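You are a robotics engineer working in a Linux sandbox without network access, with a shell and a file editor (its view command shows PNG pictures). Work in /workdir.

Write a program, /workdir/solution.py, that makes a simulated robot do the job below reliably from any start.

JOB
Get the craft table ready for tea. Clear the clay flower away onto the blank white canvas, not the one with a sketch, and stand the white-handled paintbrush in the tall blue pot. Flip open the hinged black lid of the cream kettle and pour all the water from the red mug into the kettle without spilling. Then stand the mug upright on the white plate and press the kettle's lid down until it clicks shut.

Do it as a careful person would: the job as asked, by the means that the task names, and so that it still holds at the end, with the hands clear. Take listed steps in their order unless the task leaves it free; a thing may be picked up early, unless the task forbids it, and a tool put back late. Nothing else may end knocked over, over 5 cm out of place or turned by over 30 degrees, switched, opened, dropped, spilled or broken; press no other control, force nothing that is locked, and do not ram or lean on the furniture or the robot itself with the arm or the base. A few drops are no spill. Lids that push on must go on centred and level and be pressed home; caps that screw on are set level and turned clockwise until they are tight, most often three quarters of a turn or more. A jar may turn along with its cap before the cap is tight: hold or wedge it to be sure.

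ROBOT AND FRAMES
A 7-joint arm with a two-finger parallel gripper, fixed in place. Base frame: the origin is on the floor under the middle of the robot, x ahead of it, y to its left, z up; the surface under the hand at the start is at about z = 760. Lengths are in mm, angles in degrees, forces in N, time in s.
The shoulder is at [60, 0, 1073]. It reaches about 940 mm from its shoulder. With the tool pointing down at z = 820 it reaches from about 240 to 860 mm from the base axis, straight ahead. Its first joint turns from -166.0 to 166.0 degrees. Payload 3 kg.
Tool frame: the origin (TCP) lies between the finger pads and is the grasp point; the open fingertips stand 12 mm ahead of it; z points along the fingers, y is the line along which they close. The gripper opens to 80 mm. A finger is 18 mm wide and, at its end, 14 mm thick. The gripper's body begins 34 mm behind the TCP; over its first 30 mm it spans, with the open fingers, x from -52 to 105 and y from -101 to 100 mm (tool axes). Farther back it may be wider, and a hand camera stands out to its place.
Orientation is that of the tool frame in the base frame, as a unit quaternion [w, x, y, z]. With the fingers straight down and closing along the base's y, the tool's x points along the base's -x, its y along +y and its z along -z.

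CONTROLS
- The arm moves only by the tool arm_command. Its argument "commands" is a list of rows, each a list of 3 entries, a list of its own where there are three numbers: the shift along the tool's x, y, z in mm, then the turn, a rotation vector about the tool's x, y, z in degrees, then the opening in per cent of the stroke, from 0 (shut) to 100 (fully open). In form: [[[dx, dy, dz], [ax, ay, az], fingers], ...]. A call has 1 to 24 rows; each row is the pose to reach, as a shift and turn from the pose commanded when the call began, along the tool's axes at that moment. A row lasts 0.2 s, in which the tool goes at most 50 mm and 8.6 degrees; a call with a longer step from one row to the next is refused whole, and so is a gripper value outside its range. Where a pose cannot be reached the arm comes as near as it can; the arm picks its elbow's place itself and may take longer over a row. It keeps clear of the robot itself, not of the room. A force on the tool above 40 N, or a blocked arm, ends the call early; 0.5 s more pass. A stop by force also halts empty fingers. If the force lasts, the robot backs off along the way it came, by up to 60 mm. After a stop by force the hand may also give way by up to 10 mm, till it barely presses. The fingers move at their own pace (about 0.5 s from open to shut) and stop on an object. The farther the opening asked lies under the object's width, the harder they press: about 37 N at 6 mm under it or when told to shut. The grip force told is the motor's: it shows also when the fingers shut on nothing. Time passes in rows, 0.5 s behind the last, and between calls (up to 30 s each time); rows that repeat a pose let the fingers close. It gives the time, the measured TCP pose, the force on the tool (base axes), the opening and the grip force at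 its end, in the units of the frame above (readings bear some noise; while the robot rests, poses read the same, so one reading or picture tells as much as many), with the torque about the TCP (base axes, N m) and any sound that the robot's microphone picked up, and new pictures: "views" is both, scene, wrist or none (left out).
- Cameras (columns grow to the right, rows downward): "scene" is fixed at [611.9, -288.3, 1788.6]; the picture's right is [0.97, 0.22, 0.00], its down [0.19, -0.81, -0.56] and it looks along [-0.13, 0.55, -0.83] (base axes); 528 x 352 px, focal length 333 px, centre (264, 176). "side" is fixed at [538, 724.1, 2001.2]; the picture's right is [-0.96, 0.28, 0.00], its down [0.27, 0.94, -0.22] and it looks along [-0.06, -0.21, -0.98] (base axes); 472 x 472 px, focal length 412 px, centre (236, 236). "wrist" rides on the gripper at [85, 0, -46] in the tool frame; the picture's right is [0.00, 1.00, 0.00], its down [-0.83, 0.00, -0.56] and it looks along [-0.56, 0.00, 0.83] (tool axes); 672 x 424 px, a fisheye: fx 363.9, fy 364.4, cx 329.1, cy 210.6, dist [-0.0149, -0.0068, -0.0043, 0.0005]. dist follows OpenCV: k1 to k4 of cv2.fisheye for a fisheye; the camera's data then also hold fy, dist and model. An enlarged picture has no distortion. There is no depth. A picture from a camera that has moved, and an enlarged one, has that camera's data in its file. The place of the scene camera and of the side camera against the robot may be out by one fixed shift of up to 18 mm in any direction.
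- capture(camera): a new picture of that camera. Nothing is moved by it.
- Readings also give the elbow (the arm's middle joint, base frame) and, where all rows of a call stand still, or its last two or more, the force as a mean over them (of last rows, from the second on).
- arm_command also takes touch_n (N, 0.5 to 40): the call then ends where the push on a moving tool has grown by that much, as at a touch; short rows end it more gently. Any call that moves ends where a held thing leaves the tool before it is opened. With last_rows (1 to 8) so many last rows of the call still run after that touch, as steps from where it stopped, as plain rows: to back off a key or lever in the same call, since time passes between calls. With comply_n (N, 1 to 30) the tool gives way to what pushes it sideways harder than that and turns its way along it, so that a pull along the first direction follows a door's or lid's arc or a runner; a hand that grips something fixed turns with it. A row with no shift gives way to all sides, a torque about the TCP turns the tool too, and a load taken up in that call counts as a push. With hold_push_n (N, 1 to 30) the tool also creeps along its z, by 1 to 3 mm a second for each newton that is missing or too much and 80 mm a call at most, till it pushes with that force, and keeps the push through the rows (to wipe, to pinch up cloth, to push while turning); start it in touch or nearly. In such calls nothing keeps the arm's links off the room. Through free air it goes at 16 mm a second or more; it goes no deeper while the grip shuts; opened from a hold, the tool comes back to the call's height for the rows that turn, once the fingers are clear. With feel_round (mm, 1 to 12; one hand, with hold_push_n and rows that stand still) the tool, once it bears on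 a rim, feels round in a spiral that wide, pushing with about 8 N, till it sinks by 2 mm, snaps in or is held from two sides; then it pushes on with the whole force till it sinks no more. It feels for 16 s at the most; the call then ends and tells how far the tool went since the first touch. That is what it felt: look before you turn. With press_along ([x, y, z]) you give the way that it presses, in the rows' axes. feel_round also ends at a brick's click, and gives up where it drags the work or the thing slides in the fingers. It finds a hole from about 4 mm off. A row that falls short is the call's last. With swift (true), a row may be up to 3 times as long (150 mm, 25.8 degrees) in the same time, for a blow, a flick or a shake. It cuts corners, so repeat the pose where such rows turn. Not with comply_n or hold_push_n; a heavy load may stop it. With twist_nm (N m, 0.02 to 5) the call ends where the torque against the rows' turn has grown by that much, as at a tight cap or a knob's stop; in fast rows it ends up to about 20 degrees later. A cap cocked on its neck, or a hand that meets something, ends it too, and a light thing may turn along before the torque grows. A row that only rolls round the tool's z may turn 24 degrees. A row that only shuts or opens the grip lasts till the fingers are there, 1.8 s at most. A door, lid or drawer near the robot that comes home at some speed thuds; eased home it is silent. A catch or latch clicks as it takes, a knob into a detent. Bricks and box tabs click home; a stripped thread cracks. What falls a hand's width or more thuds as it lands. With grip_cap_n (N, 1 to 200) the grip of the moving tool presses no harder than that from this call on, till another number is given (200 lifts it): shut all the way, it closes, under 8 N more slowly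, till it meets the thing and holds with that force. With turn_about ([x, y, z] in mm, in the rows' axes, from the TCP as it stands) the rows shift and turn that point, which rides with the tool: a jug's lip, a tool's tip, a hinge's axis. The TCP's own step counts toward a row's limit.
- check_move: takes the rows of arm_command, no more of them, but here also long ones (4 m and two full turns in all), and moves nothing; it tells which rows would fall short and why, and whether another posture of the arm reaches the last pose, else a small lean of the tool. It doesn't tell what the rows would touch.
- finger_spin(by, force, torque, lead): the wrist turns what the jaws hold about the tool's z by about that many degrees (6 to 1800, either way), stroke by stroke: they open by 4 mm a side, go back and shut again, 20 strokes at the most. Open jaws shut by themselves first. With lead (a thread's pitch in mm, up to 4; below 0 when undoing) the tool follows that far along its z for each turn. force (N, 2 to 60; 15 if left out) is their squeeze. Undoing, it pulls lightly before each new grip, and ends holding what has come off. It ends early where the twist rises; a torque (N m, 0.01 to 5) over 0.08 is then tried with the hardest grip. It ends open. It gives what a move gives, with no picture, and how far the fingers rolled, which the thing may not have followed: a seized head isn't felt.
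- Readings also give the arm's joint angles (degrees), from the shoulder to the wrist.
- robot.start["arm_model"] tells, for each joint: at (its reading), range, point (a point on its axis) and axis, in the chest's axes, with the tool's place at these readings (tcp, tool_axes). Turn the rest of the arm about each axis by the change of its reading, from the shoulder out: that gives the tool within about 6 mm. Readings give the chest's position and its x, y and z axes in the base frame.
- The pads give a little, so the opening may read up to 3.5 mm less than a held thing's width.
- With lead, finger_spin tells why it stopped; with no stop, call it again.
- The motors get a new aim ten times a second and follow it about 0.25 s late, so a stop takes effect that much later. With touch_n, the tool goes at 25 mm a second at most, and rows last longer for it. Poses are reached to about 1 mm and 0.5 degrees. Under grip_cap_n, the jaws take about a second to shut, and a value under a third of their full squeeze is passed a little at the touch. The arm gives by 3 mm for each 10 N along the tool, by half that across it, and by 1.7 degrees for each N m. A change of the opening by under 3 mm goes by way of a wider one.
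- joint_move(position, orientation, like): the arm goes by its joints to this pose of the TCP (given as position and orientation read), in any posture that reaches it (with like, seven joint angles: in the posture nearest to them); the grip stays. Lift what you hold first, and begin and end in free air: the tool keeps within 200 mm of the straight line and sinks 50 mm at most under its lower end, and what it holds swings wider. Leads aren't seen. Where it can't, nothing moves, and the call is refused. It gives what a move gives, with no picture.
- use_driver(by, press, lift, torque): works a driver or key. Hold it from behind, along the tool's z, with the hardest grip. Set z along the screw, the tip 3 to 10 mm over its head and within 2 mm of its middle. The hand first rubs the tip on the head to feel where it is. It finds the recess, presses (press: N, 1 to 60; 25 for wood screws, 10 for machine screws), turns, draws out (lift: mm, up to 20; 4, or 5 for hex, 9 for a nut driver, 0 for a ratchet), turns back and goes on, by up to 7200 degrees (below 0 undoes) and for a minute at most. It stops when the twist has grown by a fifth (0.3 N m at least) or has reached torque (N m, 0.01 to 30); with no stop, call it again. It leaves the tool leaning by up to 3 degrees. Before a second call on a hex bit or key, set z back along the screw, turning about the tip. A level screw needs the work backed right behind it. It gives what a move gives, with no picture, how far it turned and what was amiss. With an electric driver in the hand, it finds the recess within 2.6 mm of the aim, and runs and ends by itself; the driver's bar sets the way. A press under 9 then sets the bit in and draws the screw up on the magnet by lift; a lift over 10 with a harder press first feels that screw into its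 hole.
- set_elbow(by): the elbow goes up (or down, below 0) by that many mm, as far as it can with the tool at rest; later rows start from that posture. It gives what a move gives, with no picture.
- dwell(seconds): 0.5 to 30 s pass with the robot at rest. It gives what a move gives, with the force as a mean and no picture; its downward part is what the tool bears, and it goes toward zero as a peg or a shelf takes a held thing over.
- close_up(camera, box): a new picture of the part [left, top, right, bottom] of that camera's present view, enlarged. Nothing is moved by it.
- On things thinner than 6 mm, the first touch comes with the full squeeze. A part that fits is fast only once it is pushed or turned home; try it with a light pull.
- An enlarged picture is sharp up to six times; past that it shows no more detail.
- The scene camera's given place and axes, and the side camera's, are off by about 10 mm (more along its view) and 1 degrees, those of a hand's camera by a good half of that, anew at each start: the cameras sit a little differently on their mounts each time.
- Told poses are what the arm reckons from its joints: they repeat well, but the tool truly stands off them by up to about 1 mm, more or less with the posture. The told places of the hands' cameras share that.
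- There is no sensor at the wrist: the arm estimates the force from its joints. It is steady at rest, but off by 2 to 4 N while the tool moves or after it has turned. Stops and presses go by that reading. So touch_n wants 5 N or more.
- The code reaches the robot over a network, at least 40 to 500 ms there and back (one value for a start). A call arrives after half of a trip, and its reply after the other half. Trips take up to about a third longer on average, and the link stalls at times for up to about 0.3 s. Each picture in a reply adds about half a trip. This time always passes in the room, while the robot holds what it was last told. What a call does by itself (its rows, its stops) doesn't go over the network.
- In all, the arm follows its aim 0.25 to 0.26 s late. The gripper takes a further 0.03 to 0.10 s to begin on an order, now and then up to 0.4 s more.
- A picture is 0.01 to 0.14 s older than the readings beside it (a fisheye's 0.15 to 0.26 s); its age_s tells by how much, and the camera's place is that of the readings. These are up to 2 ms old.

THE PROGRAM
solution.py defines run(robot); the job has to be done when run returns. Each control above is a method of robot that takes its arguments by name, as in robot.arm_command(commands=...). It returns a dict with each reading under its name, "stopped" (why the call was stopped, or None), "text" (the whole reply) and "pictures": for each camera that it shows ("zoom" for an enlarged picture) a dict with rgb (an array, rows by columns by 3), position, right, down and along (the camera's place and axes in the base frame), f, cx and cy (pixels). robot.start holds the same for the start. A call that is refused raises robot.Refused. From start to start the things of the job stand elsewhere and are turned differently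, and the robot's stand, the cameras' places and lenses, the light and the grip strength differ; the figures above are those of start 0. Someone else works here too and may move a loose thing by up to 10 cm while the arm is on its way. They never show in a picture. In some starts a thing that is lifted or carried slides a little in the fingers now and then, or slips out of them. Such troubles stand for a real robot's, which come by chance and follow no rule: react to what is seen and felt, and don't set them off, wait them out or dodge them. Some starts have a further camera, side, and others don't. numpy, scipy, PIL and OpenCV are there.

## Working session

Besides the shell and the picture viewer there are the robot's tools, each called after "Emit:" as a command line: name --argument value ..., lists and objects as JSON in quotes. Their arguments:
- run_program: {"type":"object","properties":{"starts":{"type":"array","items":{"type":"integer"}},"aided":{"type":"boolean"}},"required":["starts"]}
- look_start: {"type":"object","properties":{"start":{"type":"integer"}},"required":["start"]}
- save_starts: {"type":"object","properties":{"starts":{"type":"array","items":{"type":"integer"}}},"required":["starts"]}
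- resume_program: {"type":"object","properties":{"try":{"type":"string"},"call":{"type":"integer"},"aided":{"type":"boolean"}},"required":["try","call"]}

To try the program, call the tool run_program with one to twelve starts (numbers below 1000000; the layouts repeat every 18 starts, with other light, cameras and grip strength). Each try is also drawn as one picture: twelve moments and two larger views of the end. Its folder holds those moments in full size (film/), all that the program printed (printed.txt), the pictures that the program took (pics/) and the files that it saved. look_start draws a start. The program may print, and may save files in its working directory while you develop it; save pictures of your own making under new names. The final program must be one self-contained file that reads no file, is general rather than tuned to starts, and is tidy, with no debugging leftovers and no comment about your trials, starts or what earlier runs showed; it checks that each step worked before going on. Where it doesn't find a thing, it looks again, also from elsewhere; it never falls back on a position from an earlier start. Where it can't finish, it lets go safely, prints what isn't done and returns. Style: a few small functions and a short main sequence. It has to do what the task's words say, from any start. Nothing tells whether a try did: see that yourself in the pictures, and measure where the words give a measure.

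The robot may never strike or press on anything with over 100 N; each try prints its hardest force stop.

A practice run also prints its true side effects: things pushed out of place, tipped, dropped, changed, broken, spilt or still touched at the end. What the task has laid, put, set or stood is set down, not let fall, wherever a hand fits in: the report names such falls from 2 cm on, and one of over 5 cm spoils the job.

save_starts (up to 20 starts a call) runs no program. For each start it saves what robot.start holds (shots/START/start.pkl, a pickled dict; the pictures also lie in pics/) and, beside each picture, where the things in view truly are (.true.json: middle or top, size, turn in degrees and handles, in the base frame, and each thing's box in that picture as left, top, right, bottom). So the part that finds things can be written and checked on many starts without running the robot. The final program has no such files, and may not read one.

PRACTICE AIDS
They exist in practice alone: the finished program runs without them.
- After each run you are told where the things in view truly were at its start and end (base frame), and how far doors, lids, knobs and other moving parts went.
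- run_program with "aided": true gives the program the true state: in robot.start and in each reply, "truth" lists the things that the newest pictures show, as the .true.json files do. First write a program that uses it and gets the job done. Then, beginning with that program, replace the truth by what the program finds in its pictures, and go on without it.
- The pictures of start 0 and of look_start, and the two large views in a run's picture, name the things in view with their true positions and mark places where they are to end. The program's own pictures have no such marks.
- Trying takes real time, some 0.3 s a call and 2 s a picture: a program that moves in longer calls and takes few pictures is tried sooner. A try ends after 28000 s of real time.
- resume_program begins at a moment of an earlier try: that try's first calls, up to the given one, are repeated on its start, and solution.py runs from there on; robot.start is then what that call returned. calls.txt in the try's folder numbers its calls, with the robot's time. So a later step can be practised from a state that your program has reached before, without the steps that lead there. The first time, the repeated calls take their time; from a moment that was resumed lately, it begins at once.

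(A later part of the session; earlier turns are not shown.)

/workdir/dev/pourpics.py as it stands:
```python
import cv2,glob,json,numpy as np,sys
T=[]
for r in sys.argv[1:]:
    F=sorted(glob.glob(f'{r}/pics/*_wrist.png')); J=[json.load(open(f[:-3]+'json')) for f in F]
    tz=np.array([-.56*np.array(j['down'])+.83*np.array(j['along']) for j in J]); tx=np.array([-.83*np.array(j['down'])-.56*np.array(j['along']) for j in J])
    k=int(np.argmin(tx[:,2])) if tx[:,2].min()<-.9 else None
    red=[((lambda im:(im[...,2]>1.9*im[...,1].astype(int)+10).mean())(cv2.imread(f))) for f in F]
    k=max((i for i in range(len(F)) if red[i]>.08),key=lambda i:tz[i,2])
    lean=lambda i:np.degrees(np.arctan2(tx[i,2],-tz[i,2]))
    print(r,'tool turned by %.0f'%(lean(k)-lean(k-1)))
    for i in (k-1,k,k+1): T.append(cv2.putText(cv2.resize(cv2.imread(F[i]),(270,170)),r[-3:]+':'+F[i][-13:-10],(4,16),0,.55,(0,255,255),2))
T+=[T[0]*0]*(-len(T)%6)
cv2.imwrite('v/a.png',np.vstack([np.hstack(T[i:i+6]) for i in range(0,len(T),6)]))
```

View /workdir/v/a.png

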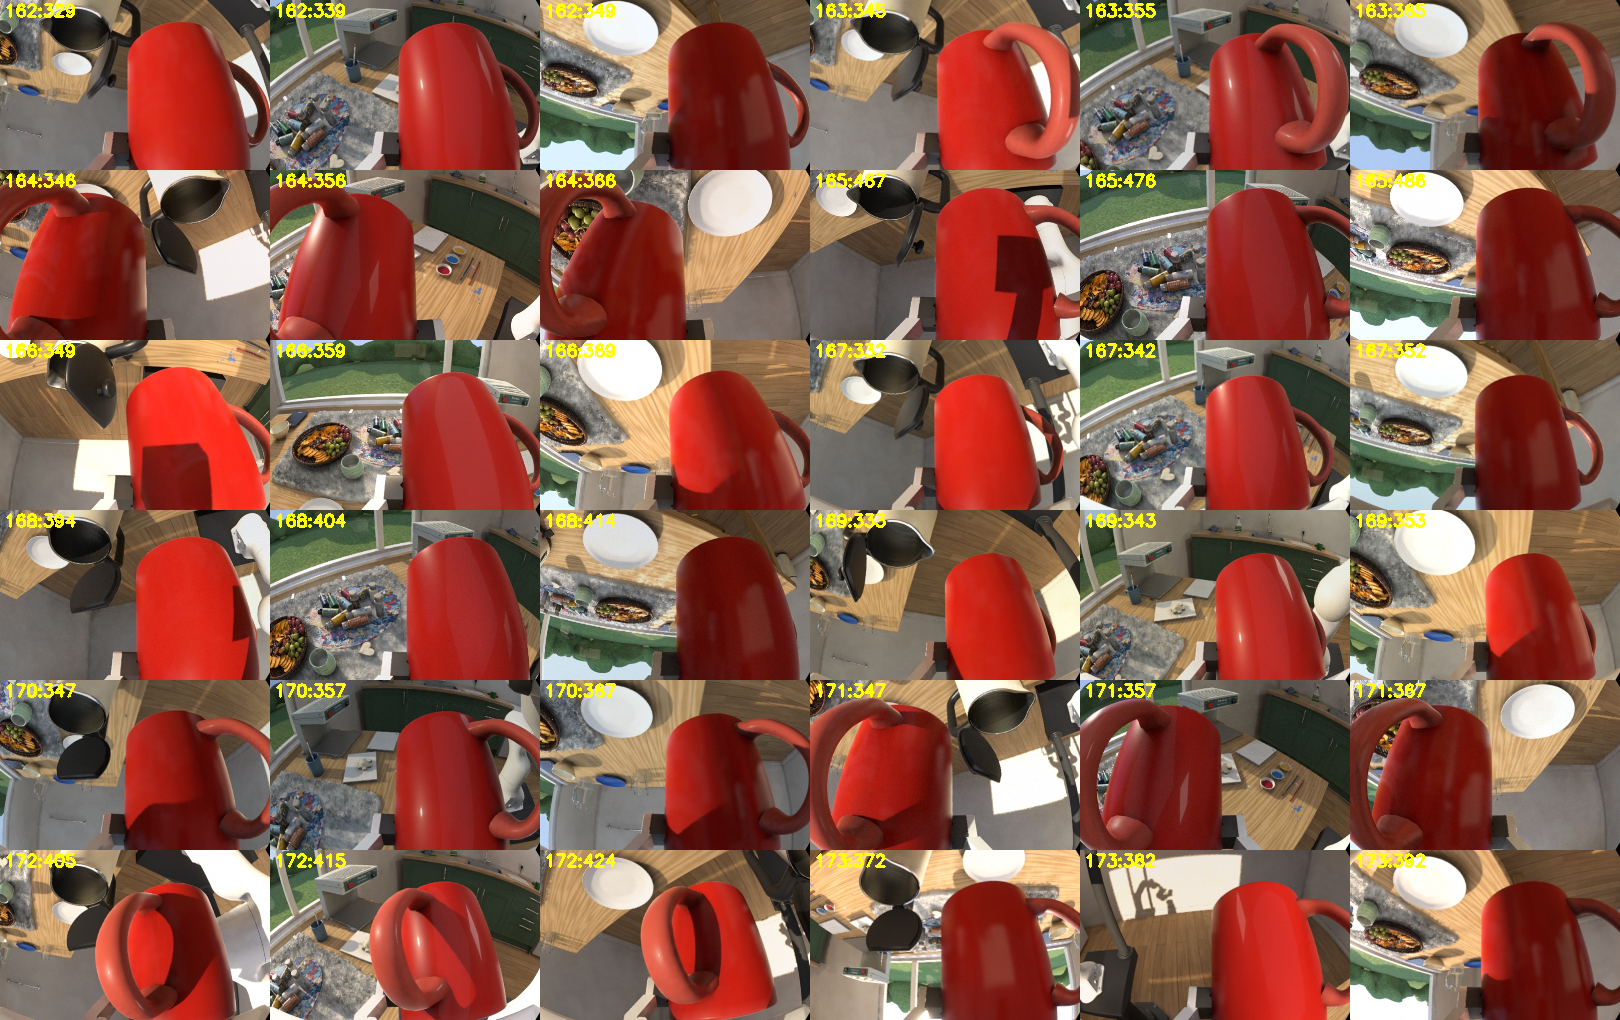

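Emit:
run_program --starts '[174,175,176,177,178,179,180,181,182,183,184,185]'

```text
start 174: the program ran to its end; ended at 761 s after 400 calls; force stops 0; side effects: none; picture: runs/046_start174/film.png
truly, at the start (base frame, mm): clay flower middle [699.0, 381.0, 789.0], turned -180.0 degrees; blank canvas middle [600.0, 29.0, 768.0], turned -90.0 degrees; flat paintbrush middle [536.0, 457.0, 772.0], turned 99.0 degrees; brush pot top [972.0, 76.0, 764.0], turned 7.0 degrees; kettle lid middle [313.0, 411.0, 959.0], turned to -0.0 degrees (shut 0.0, open 82.0); mug middle [399.0, 166.0, 807.0], turned -18.0 degrees; kettle middle [341.0, 417.0, 858.0], turned 13.0 degrees; side plate middle [436.0, 716.0, 770.0], turned -79.0 degrees
truly, at the end (base frame, mm): clay flower middle [576.0, 25.0, 794.0], turned -135.0 degrees; blank canvas middle [600.0, 29.0, 768.0], turned -90.0 degrees; flat paintbrush middle [950.0, 91.0, 853.0], turned 144.0 degrees; brush pot top [972.0, 76.0, 764.0], turned 7.0 degrees; kettle lid middle [310.0, 412.0, 959.0], turned to -0.0 degrees (shut 0.0, open 82.0); mug middle [435.0, 700.0, 814.0], turned -115.0 degrees; kettle middle [337.0, 419.0, 858.0], turned 16.0 degrees; side plate middle [436.0, 716.0, 770.0], turned -79.0 degrees
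truly, parts that move: kettle lid turns from 0 (shut) to 82 (open) degrees: -0 at the start, -0 to 82 on the way, -0 at the end; silver bottle flip lid turns from 0 (shut) to 150 (open) degrees: -0 at the start, -0 to -0 on the way, -0 at the end; kettle switch turns from 0 (shut) to 14 (open) degrees: -0 at the start, -0 to -0 on the way, 0 at the end; dryer switch turns from -10 (shut) to 10 (open) degrees: -10 at the start, -10 to -10 on the way, -10 at the end; dryer heat dial turns from -50 (shut) to 50 (open) degrees: -50 at the start, -50 to -50 on the way, -50 at the end; ivory bottle flip lid turns from 0 (shut) to 150 (open) degrees: -0 at the start, -0 to -0 on the way, -0 at the end; stone taupe bottle flip lid turns from 0 (shut) to 150 (open) degrees: -0 at the start, -0 to -0 on the way, -0 at the end; raw sienna bottle flip lid turns from 0 (shut) to 150 (open) degrees: 0 at the start, 0 to 0 on the way, 0 at the end

start 175: the program ran to its end; ended at 659 s after 386 calls; force stops 0; side effects: none; picture: runs/046_start175/film.png
truly, at the start (base frame, mm): clay flower middle [699.0, 331.0, 789.0], turned -180.0 degrees; blank canvas middle [607.0, -2.0, 768.0], turned -102.0 degrees; flat paintbrush middle [584.0, 257.0, 772.0], turned -7.0 degrees; brush pot top [942.0, 60.0, 764.0], turned 148.0 degrees; kettle lid middle [377.0, 426.0, 959.0], turned to -0.0 degrees (shut 0.0, open 82.0); mug middle [304.0, 164.0, 807.0], turned 100.0 degrees; kettle middle [405.0, 421.0, 858.0], turned -9.0 degrees; side plate middle [317.0, 821.0, 770.0], turned 92.0 degrees
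truly, at the end (base frame, mm): clay flower middle [586.0, -7.0, 794.0], turned -134.0 degrees; blank canvas middle [607.0, -2.0, 768.0], turned -102.0 degrees; flat paintbrush middle [942.0, 59.0, 857.0], turned -150.0 degrees; brush pot top [942.0, 60.0, 764.0], turned 148.0 degrees; kettle lid middle [378.0, 426.0, 959.0], turned to -0.0 degrees (shut 0.0, open 82.0); mug middle [331.0, 813.0, 814.0], turned 0.0 degrees; kettle middle [406.0, 422.0, 858.0], turned -7.0 degrees; side plate middle [317.0, 821.0, 770.0], turned 91.0 degrees
truly, parts that move: kettle lid turns from 0 (shut) to 82 (open) degrees: -0 at the start, -0 to 82 on the way, -0 at the end; kettle switch turns from 0 (shut) to 14 (open) degrees: -0 at the start, -0 to -0 on the way, 0 at the end; silver bottle flip lid turns from 0 (shut) to 150 (open) degrees: -0 at the start, -0 to -0 on the way, -0 at the end; dryer switch turns from -10 (shut) to 10 (open) degrees: -10 at the start, -10 to -10 on the way, -10 at the end; ivory bottle flip lid turns from 0 (shut) to 150 (open) degrees: -0 at the start, -0 to -0 on the way, -0 at the end; dryer heat dial turns from -50 (shut) to 50 (open) degrees: -50 at the start, -50 to -50 on the way, -50 at the end; stone taupe bottle flip lid turns from 0 (shut) to 150 (open) degrees: -0 at the start, -0 to -0 on the way, -0 at the end; slate grey bottle flip lid turns from 0 (shut) to 150 (open) degrees: 0 at the start, 0 to 0 on the way, 0 at the end
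Setback while trying to pour the water from the red mug into the kettle: what is held has shifted in the fingers

start 176: the program ran to its end; ended at 651 s after 381 calls; force stops 1, the hardest at 40 N; side effects: none; picture: runs/046_start176/film.png
truly, at the start (base frame, mm): clay flower middle [699.0, 331.0, 789.0], turned -180.0 degrees; blank canvas middle [660.0, 2.0, 768.0], turned -25.0 degrees; flat paintbrush middle [566.0, 269.0, 772.0], turned -141.0 degrees; brush pot top [931.0, 38.0, 764.0], turned 97.0 degrees; kettle lid middle [326.0, 363.0, 959.0], turned to -0.0 degrees (shut 0.0, open 82.0); mug middle [458.0, 110.0, 807.0], turned 114.0 degrees; kettle middle [327.0, 391.0, 858.0], turned 88.0 degrees; side plate middle [338.0, 775.0, 770.0], turned 47.0 degrees
truly, at the end (base frame, mm): clay flower middle [641.0, 0.0, 794.0], turned -136.0 degrees; blank canvas middle [660.0, 2.0, 768.0], turned -25.0 degrees; flat paintbrush middle [942.0, 20.0, 845.0], turned -52.0 degrees; brush pot top [931.0, 38.0, 764.0], turned 97.0 degrees; kettle lid middle [325.0, 361.0, 959.0], turned to -0.0 degrees (shut 0.0, open 82.0); mug middle [327.0, 764.0, 814.0], turned -115.0 degrees; kettle middle [326.0, 389.0, 858.0], turned 89.0 degrees; side plate middle [338.0, 775.0, 770.0], turned 47.0 degrees
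truly, parts that move: kettle lid turns from 0 (shut) to 82 (open) degrees: -0 at the start, -0 to 82 on the way, -0 at the end; kettle switch turns from 0 (shut) to 14 (open) degrees: -0 at the start, -0 to -0 on the way, 0 at the end; silver bottle flip lid turns from 0 (shut) to 150 (open) degrees: -0 at the start, -0 to -0 on the way, -0 at the end; dryer switch turns from -10 (shut) to 10 (open) degrees: -10 at the start, -10 to -10 on the way, -10 at the end; ivory bottle flip lid turns from 0 (shut) to 150 (open) degrees: -0 at the start, -0 to -0 on the way, -0 at the end; dryer heat dial turns from -50 (shut) to 50 (open) degrees: -50 at the start, -50 to -50 on the way, -50 at the end; stone taupe bottle flip lid turns from 0 (shut) to 150 (open) degrees: -0 at the start, -0 to -0 on the way, -0 at the end; slate grey bottle flip lid turns from 0 (shut) to 150 (open) degrees: 0 at the start, 0 to 0 on the way, 0 at the end

start 177: the program ran to its end; ended at 722 s after 380 calls; force stops 0; side effects: none; picture: runs/046_start177/film.png
truly, at the start (base frame, mm): clay flower middle [749.0, 381.0, 789.0], turned -180.0 degrees; blank canvas middle [654.0, 52.0, 768.0], turned 104.0 degrees; flat paintbrush middle [645.0, 345.0, 772.0], turned 108.0 degrees; brush pot top [962.0, 35.0, 764.0], turned 164.0 degrees; kettle lid middle [380.0, 437.0, 959.0], turned to -0.0 degrees (shut 0.0, open 82.0); mug middle [465.0, 113.0, 807.0], turned -63.0 degrees; kettle middle [352.0, 443.0, 858.0], turned 169.0 degrees; side plate middle [349.0, 790.0, 770.0], turned 133.0 degrees
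truly, at the end (base frame, mm): clay flower middle [632.0, 51.0, 794.0], turned -135.0 degrees; blank canvas middle [654.0, 52.0, 768.0], turned 104.0 degrees; flat paintbrush middle [960.0, 14.0, 845.0], turned -88.0 degrees; brush pot top [962.0, 35.0, 764.0], turned 164.0 degrees; kettle lid middle [380.0, 438.0, 959.0], turned to -0.0 degrees (shut 0.0, open 82.0); mug middle [337.0, 779.0, 814.0], turned -117.0 degrees; kettle middle [352.0, 444.0, 858.0], turned 169.0 degrees; side plate middle [349.0, 790.0, 770.0], turned 133.0 degrees
truly, parts that move: kettle lid turns from 0 (shut) to 82 (open) degrees: -0 at the start, -0 to 82 on the way, -0 at the end; kettle switch turns from 0 (shut) to 14 (open) degrees: -0 at the start, -0 to -0 on the way, 0 at the end; silver bottle flip lid turns from 0 (shut) to 150 (open) degrees: -0 at the start, -0 to -0 on the way, -0 at the end; dryer switch turns from -10 (shut) to 10 (open) degrees: -10 at the start, -10 to -10 on the way, -10 at the end; dryer heat dial turns from -50 (shut) to 50 (open) degrees: -50 at the start, -50 to -50 on the way, -50 at the end; ivory bottle flip lid turns from 0 (shut) to 150 (open) degrees: -0 at the start, -0 to -0 on the way, -0 at the end; stone taupe bottle flip lid turns from 0 (shut) to 150 (open) degrees: -0 at the start, -0 to -0 on the way, -0 at the end; raw sienna bottle flip lid turns from 0 (shut) to 150 (open) degrees: 0 at the start, 0 to 0 on the way, 0 at the end

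start 178: the program ran to its end; ended at 759 s after 364 calls; force stops 0; side effects: none; picture: runs/046_start178/film.png
truly, at the start (base frame, mm): clay flower middle [750.0, 281.0, 789.0], turned 180.0 degrees; blank canvas middle [670.0, -83.0, 768.0], turned 90.0 degrees; flat paintbrush middle [604.0, 264.0, 772.0], turned -107.0 degrees; brush pot top [829.0, -73.0, 764.0], turned 154.0 degrees; kettle lid middle [370.0, 317.0, 959.0], turned to -0.0 degrees (shut 0.0, open 82.0); mug middle [500.0, 138.0, 807.0], turned 178.0 degrees; kettle middle [397.0, 318.0, 858.0], turned 4.0 degrees; side plate middle [440.0, 737.0, 770.0], turned 143.0 degrees
truly, at the end (base frame, mm): clay flower middle [646.0, -85.0, 794.0], turned -164.0 degrees; blank canvas middle [670.0, -83.0, 768.0], turned 90.0 degrees; flat paintbrush middle [849.0, -65.0, 845.0], turned 34.0 degrees; brush pot top [829.0, -73.0, 764.0], turned 154.0 degrees; kettle lid middle [367.0, 316.0, 959.0], turned to -0.0 degrees (shut 0.0, open 82.0); mug middle [425.0, 735.0, 814.0], turned -168.0 degrees; kettle middle [394.0, 319.0, 858.0], turned 7.0 degrees; side plate middle [440.0, 737.0, 770.0], turned 143.0 degrees
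truly, parts that move: kettle lid turns from 0 (shut) to 82 (open) degrees: -0 at the start, -0 to 81.8 on the way, -0 at the end; kettle switch turns from 0 (shut) to 14 (open) degrees: -0 at the start, -0 to -0 on the way, 0 at the end; silver bottle flip lid turns from 0 (shut) to 150 (open) degrees: -0 at the start, -0 to -0 on the way, -0 at the end; ivory bottle flip lid turns from 0 (shut) to 150 (open) degrees: -0 at the start, -0 to -0 on the way, -0 at the end; dryer switch turns from -10 (shut) to 10 (open) degrees: -10 at the start, -10 to -10 on the way, -10 at the end; dryer heat dial turns from -50 (shut) to 50 (open) degrees: -50 at the start, -50 to -50 on the way, -50 at the end; stone taupe bottle flip lid turns from 0 (shut) to 150 (open) degrees: -0 at the start, -0 to -0 on the way, -0 at the end

start 179: the program ran to its end; ended at 773 s after 379 calls; force stops 0; side effects: none; picture: runs/046_start179/film.png
truly, at the start (base frame, mm): clay flower middle [835.0, -296.0, 789.0], turned 135.0 degrees; blank canvas middle [557.0, -494.0, 768.0], turned 134.0 degrees; flat paintbrush middle [734.0, -220.0, 772.0], turned -64.0 degrees; brush pot top [680.0, -611.0, 764.0], turned -174.0 degrees; kettle lid middle [545.0, -36.0, 959.0], turned to -0.0 degrees (shut 0.0, open 82.0); mug middle [438.0, -199.0, 807.0], turned -142.0 degrees; kettle middle [527.0, -14.0, 858.0], turned 130.0 degrees; side plate middle [759.0, 151.0, 770.0], turned -102.0 degrees; kettle switch middle [587.0, 66.0, 782.0], turned to -0.0 degrees (shut 0.0, open 14.0)
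truly, at the end (base frame, mm): clay flower middle [540.0, -479.0, 794.0], turned 149.0 degrees; blank canvas middle [557.0, -494.0, 768.0], turned 134.0 degrees; flat paintbrush middle [654.0, -604.0, 855.0], turned 162.0 degrees; brush pot top [680.0, -611.0, 764.0], turned -174.0 degrees; kettle lid middle [546.0, -36.0, 959.0], turned to -0.0 degrees (shut 0.0, open 82.0); mug middle [746.0, 145.0, 814.0], turned -166.0 degrees; kettle middle [529.0, -14.0, 858.0], turned 130.0 degrees; side plate middle [759.0, 151.0, 770.0], turned -103.0 degrees
truly, parts that move: kettle lid turns from 0 (shut) to 82 (open) degrees: -0 at the start, -0 to 82 on the way, -0 at the end; kettle switch turns from 0 (shut) to 14 (open) degrees: -0 at the start, -0 to -0 on the way, 0 at the end; dryer switch turns from -10 (shut) to 10 (open) degrees: -10 at the start, -10 to -10 on the way, -10 at the end; silver bottle flip lid turns from 0 (shut) to 150 (open) degrees: -0 at the start, -0 to -0 on the way, -0 at the end; ivory bottle flip lid turns from 0 (shut) to 150 (open) degrees: -0 at the start, -0 to -0 on the way, -0 at the end; stone taupe bottle flip lid turns from 0 (shut) to 150 (open) degrees: -0 at the start, -0 to -0 on the way, -0 at the end; dryer heat dial turns from -50 (shut) to 50 (open) degrees: -50 at the start, -50 to -50 on the way, -50 at the end; raw sienna bottle flip lid turns from 0 (shut) to 150 (open) degrees: 0 at the start, 0 to 0 on the way, 0 at the end
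Setback while trying to stand the mug on the white plate: what is held has shifted in the fingers
Setback while trying to stand the mug on the white plate: what is held has shifted in the fingers

start 180: the program ran to its end; ended at 611 s after 378 calls; force stops 0; side effects: none; picture: runs/046_start180/film.png
truly, at the start (base frame, mm): clay flower middle [749.0, 281.0, 789.0], turned -180.0 degrees; blank canvas middle [694.0, -23.0, 768.0], turned 2.0 degrees; flat paintbrush middle [615.0, 217.0, 772.0], turned -45.0 degrees; brush pot top [941.0, 11.0, 764.0], turned 115.0 degrees; kettle lid middle [414.0, 349.0, 959.0], turned to -0.0 degrees (shut 0.0, open 82.0); mug middle [304.0, 114.0, 807.0], turned -143.0 degrees; kettle middle [386.0, 350.0, 858.0], turned -180.0 degrees; side plate middle [398.0, 770.0, 770.0], turned -22.0 degrees
truly, at the end (base frame, mm): clay flower middle [671.0, -24.0, 794.0], turned 165.0 degrees; blank canvas middle [694.0, -23.0, 768.0], turned 2.0 degrees; flat paintbrush middle [957.0, -2.0, 844.0], turned -40.0 degrees; brush pot top [941.0, 11.0, 764.0], turned 115.0 degrees; kettle lid middle [414.0, 349.0, 959.0], turned to -0.0 degrees (shut 0.0, open 82.0); mug middle [385.0, 782.0, 814.0], turned 160.0 degrees; kettle middle [386.0, 350.0, 858.0], turned 180.0 degrees; side plate middle [398.0, 770.0, 770.0], turned -22.0 degrees
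truly, parts that move: kettle lid turns from 0 (shut) to 82 (open) degrees: -0 at the start, -0 to 82 on the way, -0 at the end; kettle switch turns from 0 (shut) to 14 (open) degrees: -0 at the start, -0 to -0 on the way, 0 at the end; silver bottle flip lid turns from 0 (shut) to 150 (open) degrees: -0 at the start, -0 to -0 on the way, -0 at the end; ivory bottle flip lid turns from 0 (shut) to 150 (open) degrees: -0 at the start, -0 to -0 on the way, -0 at the end; dryer switch turns from -10 (shut) to 10 (open) degrees: -10 at the start, -10 to -10 on the way, -10 at the end; dryer heat dial turns from -50 (shut) to 50 (open) degrees: -50 at the start, -50 to -50 on the way, -50 at the end; stone taupe bottle flip lid turns from 0 (shut) to 150 (open) degrees: -0 at the start, -0 to -0 on the way, -0 at the end; slate grey bottle flip lid turns from 0 (shut) to 150 (open) degrees: 0 at the start, 0 to 0 on the way, 0 at the end

start 181: the program ran to its end; ended at 678 s after 378 calls; force stops 0; side effects: none; picture: runs/046_start181/film.png
truly, at the start (base frame, mm): clay flower middle [699.0, 381.0, 789.0], turned -180.0 degrees; blank canvas middle [694.0, 51.0, 768.0], turned -91.0 degrees; flat paintbrush middle [587.0, 343.0, 772.0], turned -101.0 degrees; brush pot top [903.0, 101.0, 764.0], turned -7.0 degrees; kettle lid middle [364.0, 449.0, 959.0], turned to -0.0 degrees (shut 0.0, open 82.0); mug middle [343.0, 248.0, 807.0], turned -64.0 degrees; kettle middle [336.0, 450.0, 858.0], turned -180.0 degrees; side plate middle [400.0, 754.0, 770.0], turned 47.0 degrees
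truly, at the end (base frame, mm): clay flower middle [672.0, 47.0, 794.0], turned -136.0 degrees; blank canvas middle [694.0, 51.0, 768.0], turned -91.0 degrees; flat paintbrush middle [919.0, 88.0, 845.0], turned -35.0 degrees; brush pot top [903.0, 101.0, 764.0], turned -7.0 degrees; kettle lid middle [365.0, 449.0, 959.0], turned to -0.0 degrees (shut 0.0, open 82.0); mug middle [385.0, 748.0, 814.0], turned -166.0 degrees; kettle middle [337.0, 449.0, 858.0], turned -179.0 degrees; side plate middle [400.0, 754.0, 770.0], turned 47.0 degrees
truly, parts that move: kettle lid turns from 0 (shut) to 82 (open) degrees: -0 at the start, -0 to 81.9 on the way, -0 at the end; kettle switch turns from 0 (shut) to 14 (open) degrees: -0 at the start, -0 to -0 on the way, 0 at the end; silver bottle flip lid turns from 0 (shut) to 150 (open) degrees: -0 at the start, -0 to -0 on the way, -0 at the end; dryer switch turns from -10 (shut) to 10 (open) degrees: -10 at the start, -10 to -10 on the way, -10 at the end; dryer heat dial turns from -50 (shut) to 50 (open) degrees: -50 at the start, -50 to -50 on the way, -50 at the end; ivory bottle flip lid turns from 0 (shut) to 150 (open) degrees: -0 at the start, -0 to -0 on the way, -0 at the end; stone taupe bottle flip lid turns from 0 (shut) to 150 (open) degrees: -0 at the start, -0 to -0 on the way, -0 at the end; slate grey bottle flip lid turns from 0 (shut) to 150 (open) degrees: 0 at the start, 0 to 0 on the way, 0 at the end

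start 182: the program ran to its end; ended at 609 s after 380 calls; force stops 0; side effects: none; picture: runs/046_start182/film.png
truly, at the start (base frame, mm): clay flower middle [749.0, 381.0, 789.0], turned -180.0 degrees; blank canvas middle [725.0, 30.0, 768.0], turned -102.0 degrees; flat paintbrush middle [611.0, 362.0, 772.0], turned 51.0 degrees; brush pot top [890.0, 74.0, 764.0], turned 48.0 degrees; kettle lid middle [393.0, 418.0, 959.0], turned to -0.0 degrees (shut 0.0, open 82.0); mug middle [480.0, 183.0, 807.0], turned -106.0 degrees; kettle middle [393.0, 446.0, 858.0], turned 93.0 degrees; side plate middle [474.0, 725.0, 770.0], turned -63.0 degrees
truly, at the end (base frame, mm): clay flower middle [702.0, 27.0, 794.0], turned 165.0 degrees; blank canvas middle [725.0, 30.0, 768.0], turned -102.0 degrees; flat paintbrush middle [901.0, 56.0, 845.0], turned -47.0 degrees; brush pot top [890.0, 74.0, 764.0], turned 48.0 degrees; kettle lid middle [393.0, 418.0, 959.0], turned to -0.0 degrees (shut 0.0, open 82.0); mug middle [459.0, 722.0, 814.0], turned 176.0 degrees; kettle middle [392.0, 446.0, 858.0], turned 93.0 degrees; side plate middle [474.0, 725.0, 770.0], turned -63.0 degrees
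truly, parts that move: kettle lid turns from 0 (shut) to 82 (open) degrees: -0 at the start, -0 to 81.9 on the way, -0 at the end; kettle switch turns from 0 (shut) to 14 (open) degrees: -0 at the start, -0 to -0 on the way, 0 at the end; silver bottle flip lid turns from 0 (shut) to 150 (open) degrees: -0 at the start, -0 to -0 on the way, -0 at the end; dryer switch turns from -10 (shut) to 10 (open) degrees: -10 at the start, -10 to -10 on the way, -10 at the end; dryer heat dial turns from -50 (shut) to 50 (open) degrees: -50 at the start, -50 to -50 on the way, -50 at the end; ivory bottle flip lid turns from 0 (shut) to 150 (open) degrees: -0 at the start, -0 to -0 on the way, -0 at the end; stone taupe bottle flip lid turns from 0 (shut) to 150 (open) degrees: -0 at the start, -0 to -0 on the way, -0 at the end; slate grey bottle flip lid turns from 0 (shut) to 150 (open) degrees: 0 at the start, 0 to 0 on the way, 0 at the end

start 183: the program ran to its end; ended at 681 s after 379 calls; force stops 0; side effects: none; picture: runs/046_start183/film.png
truly, at the start (base frame, mm): clay flower middle [699.0, 381.0, 789.0], turned -180.0 degrees; blank canvas middle [613.0, 62.0, 768.0], turned -87.0 degrees; flat paintbrush middle [607.0, 307.0, 772.0], turned 95.0 degrees; brush pot top [901.0, 86.0, 764.0], turned 74.0 degrees; kettle lid middle [423.0, 409.0, 959.0], turned to -0.0 degrees (shut 0.0, open 82.0); mug middle [343.0, 59.0, 807.0], turned -113.0 degrees; kettle middle [403.0, 390.0, 858.0], turned -136.0 degrees; side plate middle [424.0, 736.0, 770.0], turned -151.0 degrees
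truly, at the end (base frame, mm): clay flower middle [592.0, 64.0, 794.0], turned 105.0 degrees; blank canvas middle [613.0, 62.0, 768.0], turned -86.0 degrees; flat paintbrush middle [913.0, 69.0, 845.0], turned -48.0 degrees; brush pot top [901.0, 86.0, 764.0], turned 74.0 degrees; kettle lid middle [422.0, 407.0, 959.0], turned to -0.0 degrees (shut 0.0, open 82.0); mug middle [412.0, 725.0, 814.0], turned -136.0 degrees; kettle middle [401.0, 389.0, 858.0], turned -137.0 degrees; side plate middle [424.0, 736.0, 770.0], turned -151.0 degrees
truly, parts that move: kettle lid turns from 0 (shut) to 82 (open) degrees: -0 at the start, -0 to 81.8 on the way, -0 at the end; kettle switch turns from 0 (shut) to 14 (open) degrees: -0 at the start, -0 to -0 on the way, 0 at the end; silver bottle flip lid turns from 0 (shut) to 150 (open) degrees: -0 at the start, -0 to -0 on the way, -0 at the end; dryer switch turns from -10 (shut) to 10 (open) degrees: -10 at the start, -10 to -10 on the way, -10 at the end; dryer heat dial turns from -50 (shut) to 50 (open) degrees: -50 at the start, -50 to -50 on the way, -50 at the end; ivory bottle flip lid turns from 0 (shut) to 150 (open) degrees: -0 at the start, -0 to -0 on the way, -0 at the end; stone taupe bottle flip lid turns from 0 (shut) to 150 (open) degrees: -0 at the start, -0 to -0 on the way, -0 at the end; right table drawer slides from 0 (shut) to 330 (open) mm: 0 at the start, 0 to 0 on the way, 0 at the end

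start 184: the program ran to its end; ended at 621 s after 380 calls; force stops 0; side effects: none; picture: runs/046_start184/film.png
truly, at the start (base frame, mm): clay flower middle [699.0, 331.0, 789.0], turned -180.0 degrees; blank canvas middle [676.0, -15.0, 768.0], turned 166.0 degrees; flat paintbrush middle [532.0, 286.0, 772.0], turned -96.0 degrees; brush pot top [958.0, 5.0, 764.0], turned 98.0 degrees; kettle lid middle [329.0, 359.0, 959.0], turned to -0.0 degrees (shut 0.0, open 82.0); mug middle [359.0, 107.0, 807.0], turned -161.0 degrees; kettle middle [337.0, 332.0, 858.0], turned -71.0 degrees; side plate middle [407.0, 656.0, 770.0], turned -165.0 degrees
truly, at the end (base frame, mm): clay flower middle [652.0, -18.0, 794.0], turned -136.0 degrees; blank canvas middle [676.0, -15.0, 768.0], turned 166.0 degrees; flat paintbrush middle [940.0, 25.0, 852.0], turned 130.0 degrees; brush pot top [958.0, 5.0, 764.0], turned 98.0 degrees; kettle lid middle [328.0, 359.0, 959.0], turned to -0.0 degrees (shut 0.0, open 82.0); mug middle [392.0, 664.0, 814.0], turned 180.0 degrees; kettle middle [336.0, 332.0, 858.0], turned -73.0 degrees; side plate middle [407.0, 656.0, 770.0], turned -165.0 degrees
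truly, parts that move: kettle lid turns from 0 (shut) to 82 (open) degrees: -0 at the start, -0 to 82 on the way, -0 at the end; silver bottle flip lid turns from 0 (shut) to 150 (open) degrees: -0 at the start, -0 to -0 on the way, -0 at the end; dryer switch turns from -10 (shut) to 10 (open) degrees: -10 at the start, -10 to -10 on the way, -10 at the end; ivory bottle flip lid turns from 0 (shut) to 150 (open) degrees: -0 at the start, -0 to -0 on the way, -0 at the end; dryer heat dial turns from -50 (shut) to 50 (open) degrees: -50 at the start, -50 to -50 on the way, -50 at the end; stone taupe bottle flip lid turns from 0 (shut) to 150 (open) degrees: -0 at the start, -0 to -0 on the way, -0 at the end; kettle switch turns from 0 (shut) to 14 (open) degrees: -0 at the start, -0 to -0 on the way, 0 at the end; slate grey bottle flip lid turns from 0 (shut) to 150 (open) degrees: 0 at the start, 0 to 0 on the way, 0 at the end

start 185: the program ran to its end; ended at 649 s after 402 calls; force stops 0; side effects: none; picture: runs/046_start185/film.png
truly, at the start (base frame, mm): clay flower middle [700.0, 331.0, 789.0], turned 180.0 degrees; blank canvas middle [683.0, -5.0, 768.0], turned 6.0 degrees; flat paintbrush middle [555.0, 202.0, 772.0], turned 62.0 degrees; brush pot top [967.0, 34.0, 764.0], turned 115.0 degrees; kettle lid middle [343.0, 424.0, 959.0], turned to -0.0 degrees (shut 0.0, open 82.0); mug middle [379.0, 83.0, 807.0], turned -173.0 degrees; kettle middle [315.0, 418.0, 858.0], turned -168.0 degrees; side plate middle [320.0, 779.0, 770.0], turned -46.0 degrees
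truly, at the end (base frame, mm): clay flower middle [661.0, -11.0, 794.0], turned -134.0 degrees; blank canvas middle [683.0, -5.0, 768.0], turned 6.0 degrees; flat paintbrush middle [983.0, 21.0, 845.0], turned -36.0 degrees; brush pot top [967.0, 34.0, 764.0], turned 115.0 degrees; kettle lid middle [345.0, 425.0, 959.0], turned to -0.0 degrees (shut 0.0, open 82.0); mug middle [312.0, 793.0, 814.0], turned -179.0 degrees; kettle middle [318.0, 418.0, 858.0], turned -166.0 degrees; side plate middle [320.0, 779.0, 770.0], turned -46.0 degrees
truly, parts that move: kettle lid turns from 0 (shut) to 82 (open) degrees: -0 at the start, -0 to 82 on the way, -0 at the end; kettle switch turns from 0 (shut) to 14 (open) degrees: -0 at the start, -0 to -0 on the way, 0 at the end; silver bottle flip lid turns from 0 (shut) to 150 (open) degrees: -0 at the start, -0 to -0 on the way, -0 at the end; dryer switch turns from -10 (shut) to 10 (open) degrees: -10 at the start, -10 to -10 on the way, -10 at the end; ivory bottle flip lid turns from 0 (shut) to 150 (open) degrees: -0 at the start, -0 to -0 on the way, -0 at the end; dryer heat dial turns from -50 (shut) to 50 (open) degrees: -50 at the start, -50 to -50 on the way, -50 at the end; stone taupe bottle flip lid turns from 0 (shut) to 150 (open) degrees: -0 at the start, -0 to -0 on the way, -0 at the end; right table drawer slides from 0 (shut) to 330 (open) mm: 0 at the start, 0 to 0 on the way, 0 at the end
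Setback while trying to pour the water from the red mug into the kettle: what is held has shifted in the fingers
```

```bash
cd /workdir; export OMP_NUM_THREADS=1; grep -v -E "arm_command$|dwell$|capture$|set_elbow$|joint_move$" runs/046_start176/calls.txt | head; cat runs/046_start176/printed.txt; python dev/pourpics.py runs/046_start*; awk 'NR>95{printf "%s:%s%s ", $1, $2, substr($4,1,1)}' runs/046_start176/calls.txt
```

```text
runs/046_start174 tool turned by 114
runs/046_start175 tool turned by 114
runs/046_start176 tool turned by 114
runs/046_start177 tool turned by 114
runs/046_start178 tool turned by 114
runs/046_start179 tool turned by 114
runs/046_start180 tool turned by 114
runs/046_start181 tool turned by 114
runs/046_start182 tool turned by 114
runs/046_start183 tool turned by 114
runs/046_start184 tool turned by 113
runs/046_start185 tool turned by 113
96:152.9d 97:153.1c 98:155.2a 99:156.3d 100:156.5c 101:157.6a 102:159.1a 103:162.3a 104:163.3a 105:164.6a 106:165.7d 107:165.8c 108:167.5a 109:170.4a 110:171.3s 111:177.3a 112:178.4d 113:178.6c 114:184.1a 115:185.2d 116:185.4c 117:186.7a 118:189.9a 119:191.0a 120:192.4a 121:196.7a 122:197.8d 123:197.9c 124:199.0s 125:202.1a 126:203.2j 127:205.1a 128:206.2d 129:206.3c 130:207.9a 131:209.0d 132:209.1c 133:210.8a 134:212.0d 135:212.1c 136:213.8a 137:214.9d 138:215.1c 139:217.0s 140:219.3a 141:221.4j 142:223.2a 143:224.4d 144:224.5c 145:226.0a 146:227.1d 147:227.2c 148:229.0a 149:230.1d 150:230.2c 151:231.9a 152:233.1d 153:233.2c 154:237.1a 155:242.5s 156:244.4a 157:249.8j 158:252.4a 159:253.6d 160:253.7c 161:256.2a 162:257.3d 163:257.5c 164:258.6a 165:260.1a 166:263.1a 167:264.2a 168:265.4a 169:266.6d 170:266.7c 171:268.4a 172:271.9a 173:272.8s 174:276.6a 175:283.5j 176:286.2a 177:287.4d 178:287.5c 179:291.7a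 180:292.9d 181:293.1c 182:299.0a 183:300.1d 184:300.3c 185:301.6a 186:303.8a 187:307.9a 188:309.5s 189:311.2a 190:316.4j 191:318.2a 192:319.3d 193:319.4c 194:321.1a 195:322.2d 196:322.3c 197:324.0a 198:325.1d 199:325.3c 200:327.0a 201:328.1d 202:328.3c 203:330.6s 204:332.5a 205:335.0j 206:336.0a 207:337.1d 208:337.3c 209:338.8a 210:339.9d 211:340.1c 212:341.7a 213:342.9d 214:343.0c 215:344.8a 216:346.0d 217:346.1c 218:349.6a 219:350.6s 220:351.9a 221:353.6j 222:354.8a 223:355.9d 224:356.1c 225:358.0a 226:363.4a 227:365.6a 228:368.3a 229:369.3a 230:372.9a 231:376.6a 232:378.2a 233:380.1a 234:381.0s 235:383.0a 236:385.0j 237:386.1a 238:387.2d 239:387.3c 240:388.8a 241:390.0d 242:390.1c 243:392.0a 244:393.1d 245:393.2c 246:394.9a 247:396.1d 248:396.2c 249:399.6s 250:401.2a 251:402.6j 252:404.7a 253:405.9d 254:406.0c 255:407.5a 256:408.6d 257:408.8c 258:410.5a 259:411.6d 260:411.7c 261:413.4a 262:414.6d 263:414.8c 264:416.7s 265:418.8a 266:421.2j 267:423.1j 268:425.5a 269:426.6d 270:426.8c 271:428.3a 272:429.4d 273:429.6c 274:431.3a 275:432.4d 276:432.5c 277:434.2a 278:435.4d 279:435.5c 280:438.4a 281:461.0s 282:462.6a 283:465.2j 284:467.4a 285:468.6d 286:468.7c 287:471.4a 288:472.6d 289:472.7c 290:473.9a 291:475.3a 292:479.4a 293:480.4a 294:481.6a 295:482.8d 296:482.9c 297:484.6a 298:488.4a 299:489.6d 300:489.7c 301:492.7s 302:497.0a 303:502.3a 304:507.5a 305:512.7a 306:514.3a 307:515.6d 308:515.7c 309:519.3a 310:522.4a 311:525.0a 312:528.6a 313:532.3a 314:535.7a 315:539.4d 316:540.5d 317:540.6c 318:544.0a 319:547.2a 320:550.5a 321:551.6s 322:557.4a 323:560.3j 324:562.7a 325:563.8d 326:563.9c 327:568.7a 328:569.8d 329:569.9c 330:571.3a 331:575.0a 332:576.3a 333:577.7a 334:580.8a 335:581.9d 336:582.0c 337:583.1s 338:585.8a 339:587.9j 340:588.9a 341:590.0d 342:590.1c 343:591.6a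 344:592.8d 345:592.9c 346:594.6a 347:595.8d 348:595.9c 349:597.6a 350:598.8d 351:598.9c 352:602.4a 353:603.4s 354:604.7a 355:606.5j 356:607.7a 357:608.8d 358:609.0c 359:612.5a 360:617.9a 361:621.1a 362:625.1a 363:629.1a 364:631.2a 365:632.9a 366:634.7a 367:635.6s 368:637.9a 369:639.9j 370:640.9a 371:642.0d 372:642.1c 373:643.7a 374:644.8d 375:645.0c 376:646.7a 377:647.8d 378:648.0c 379:649.7a 380:650.8d 381:651.0c 
```

View /workdir/runs/046_start176/film.png

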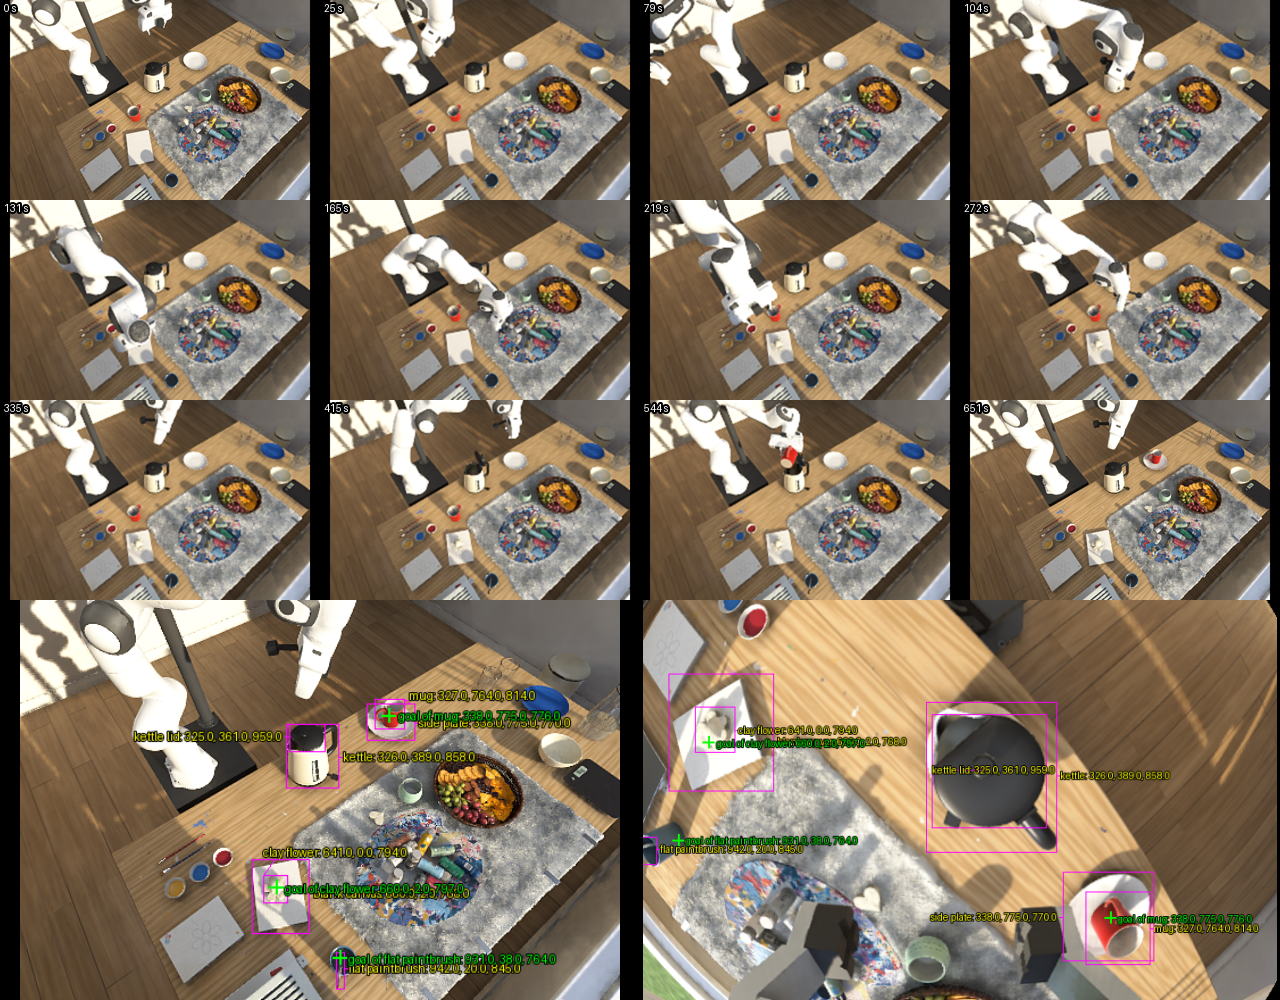

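View /workdir/runs/046_start175/film.png

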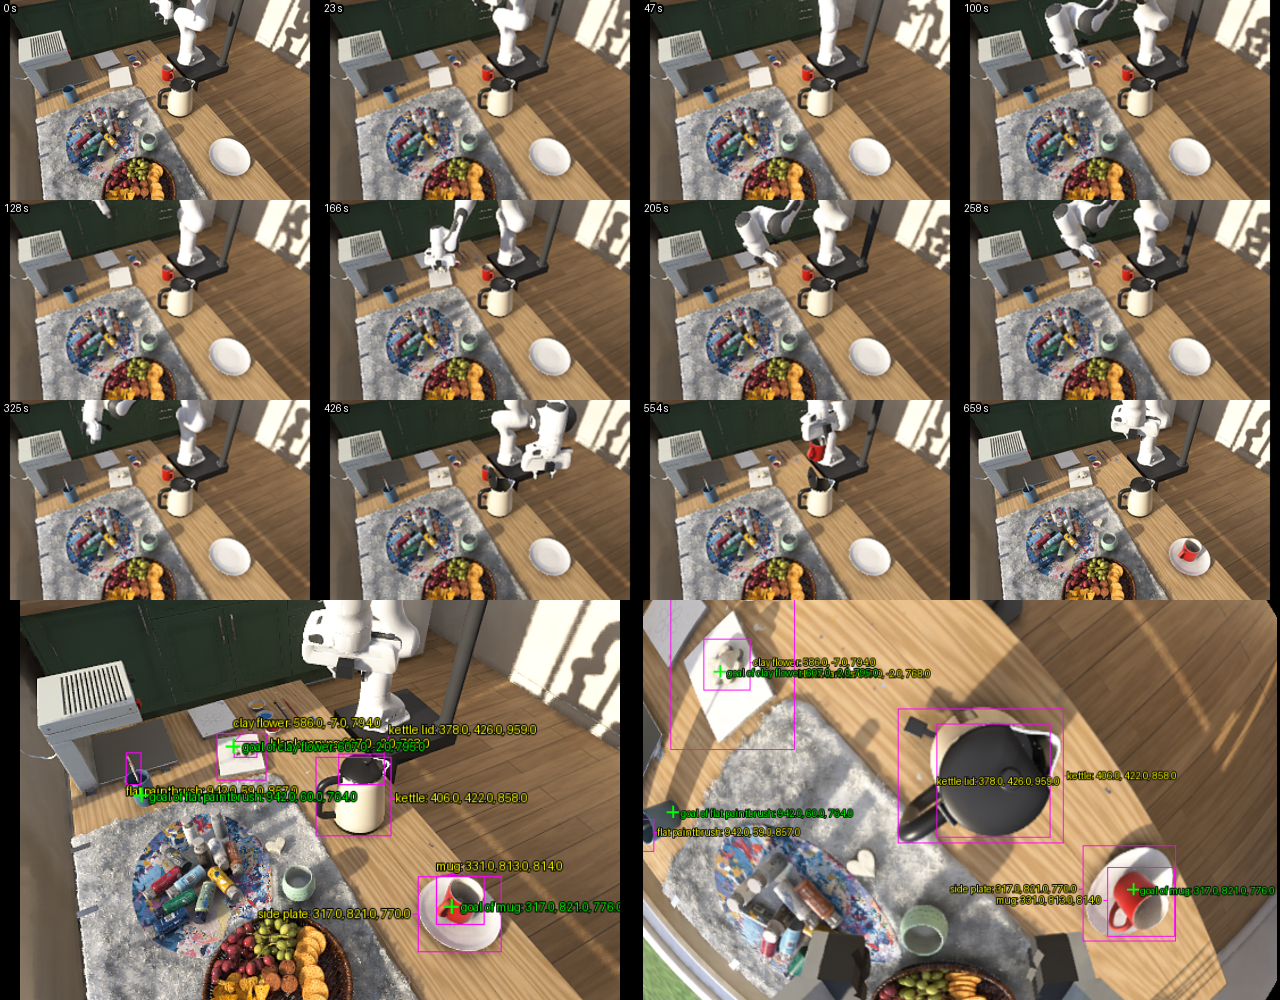

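View /workdir/v/a.png

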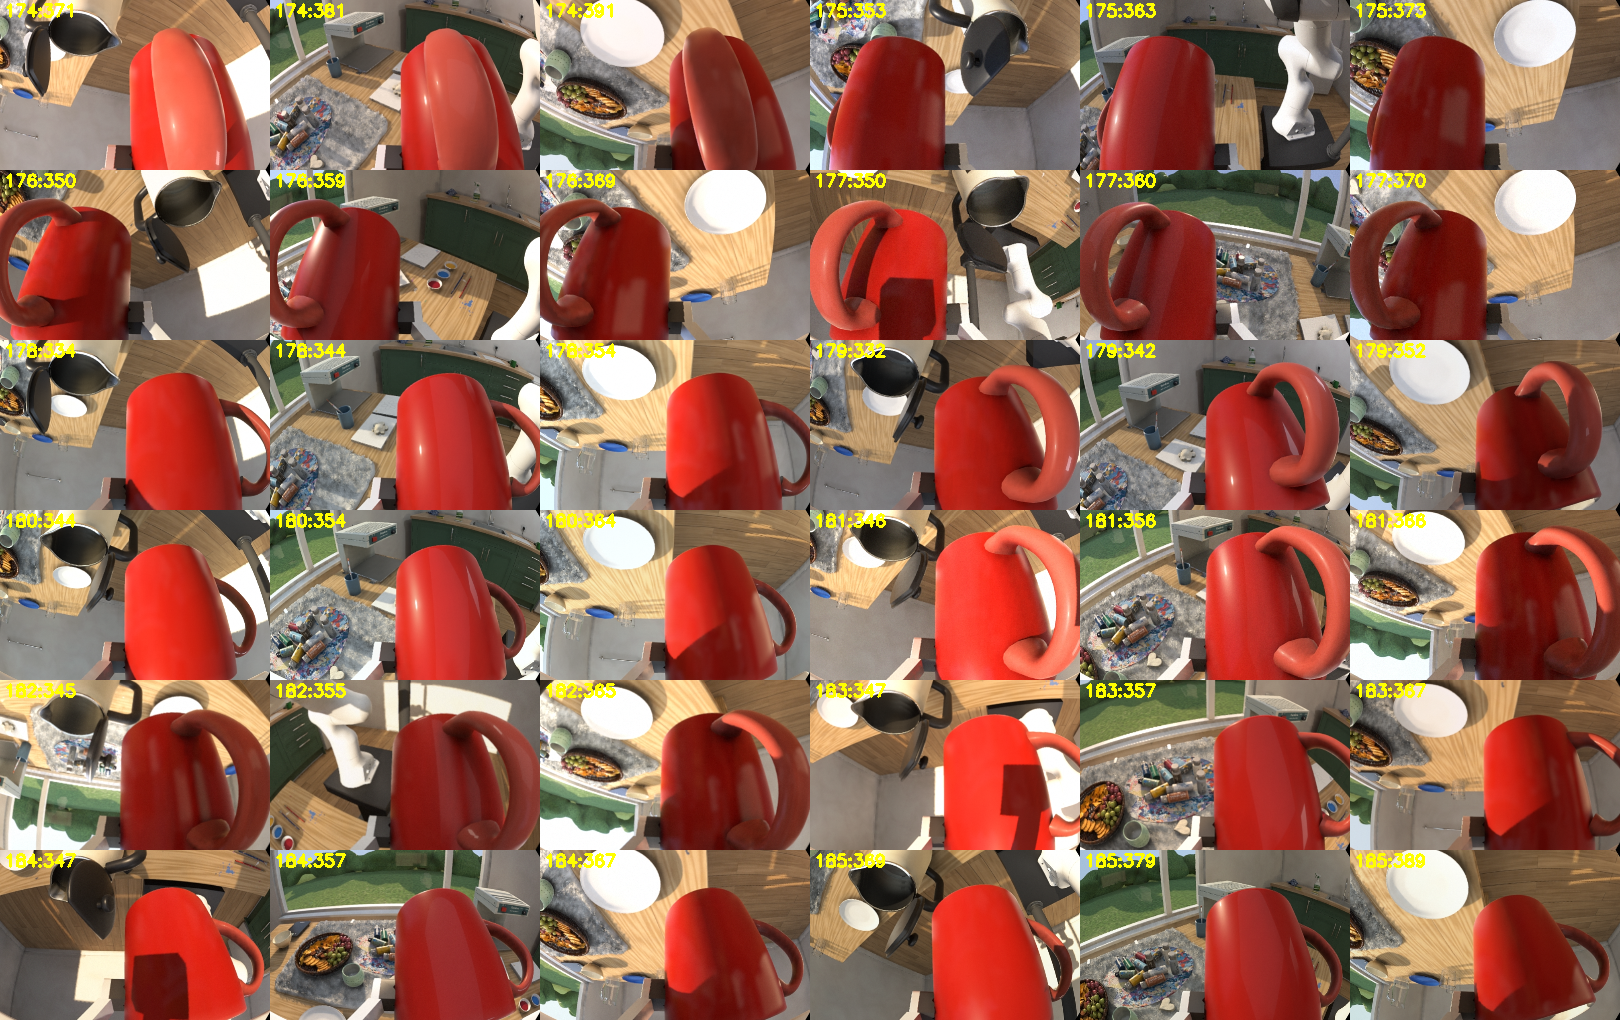

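```bash
cd /workdir; cmp solution.py dev/solution_045.py && cat > solution.py <<'E'
def run(robot):
    print(robot.start.get("stopped"), "|", robot.start["text"][:700].replace("\n", " "))
E
```

```text
(no output)
```

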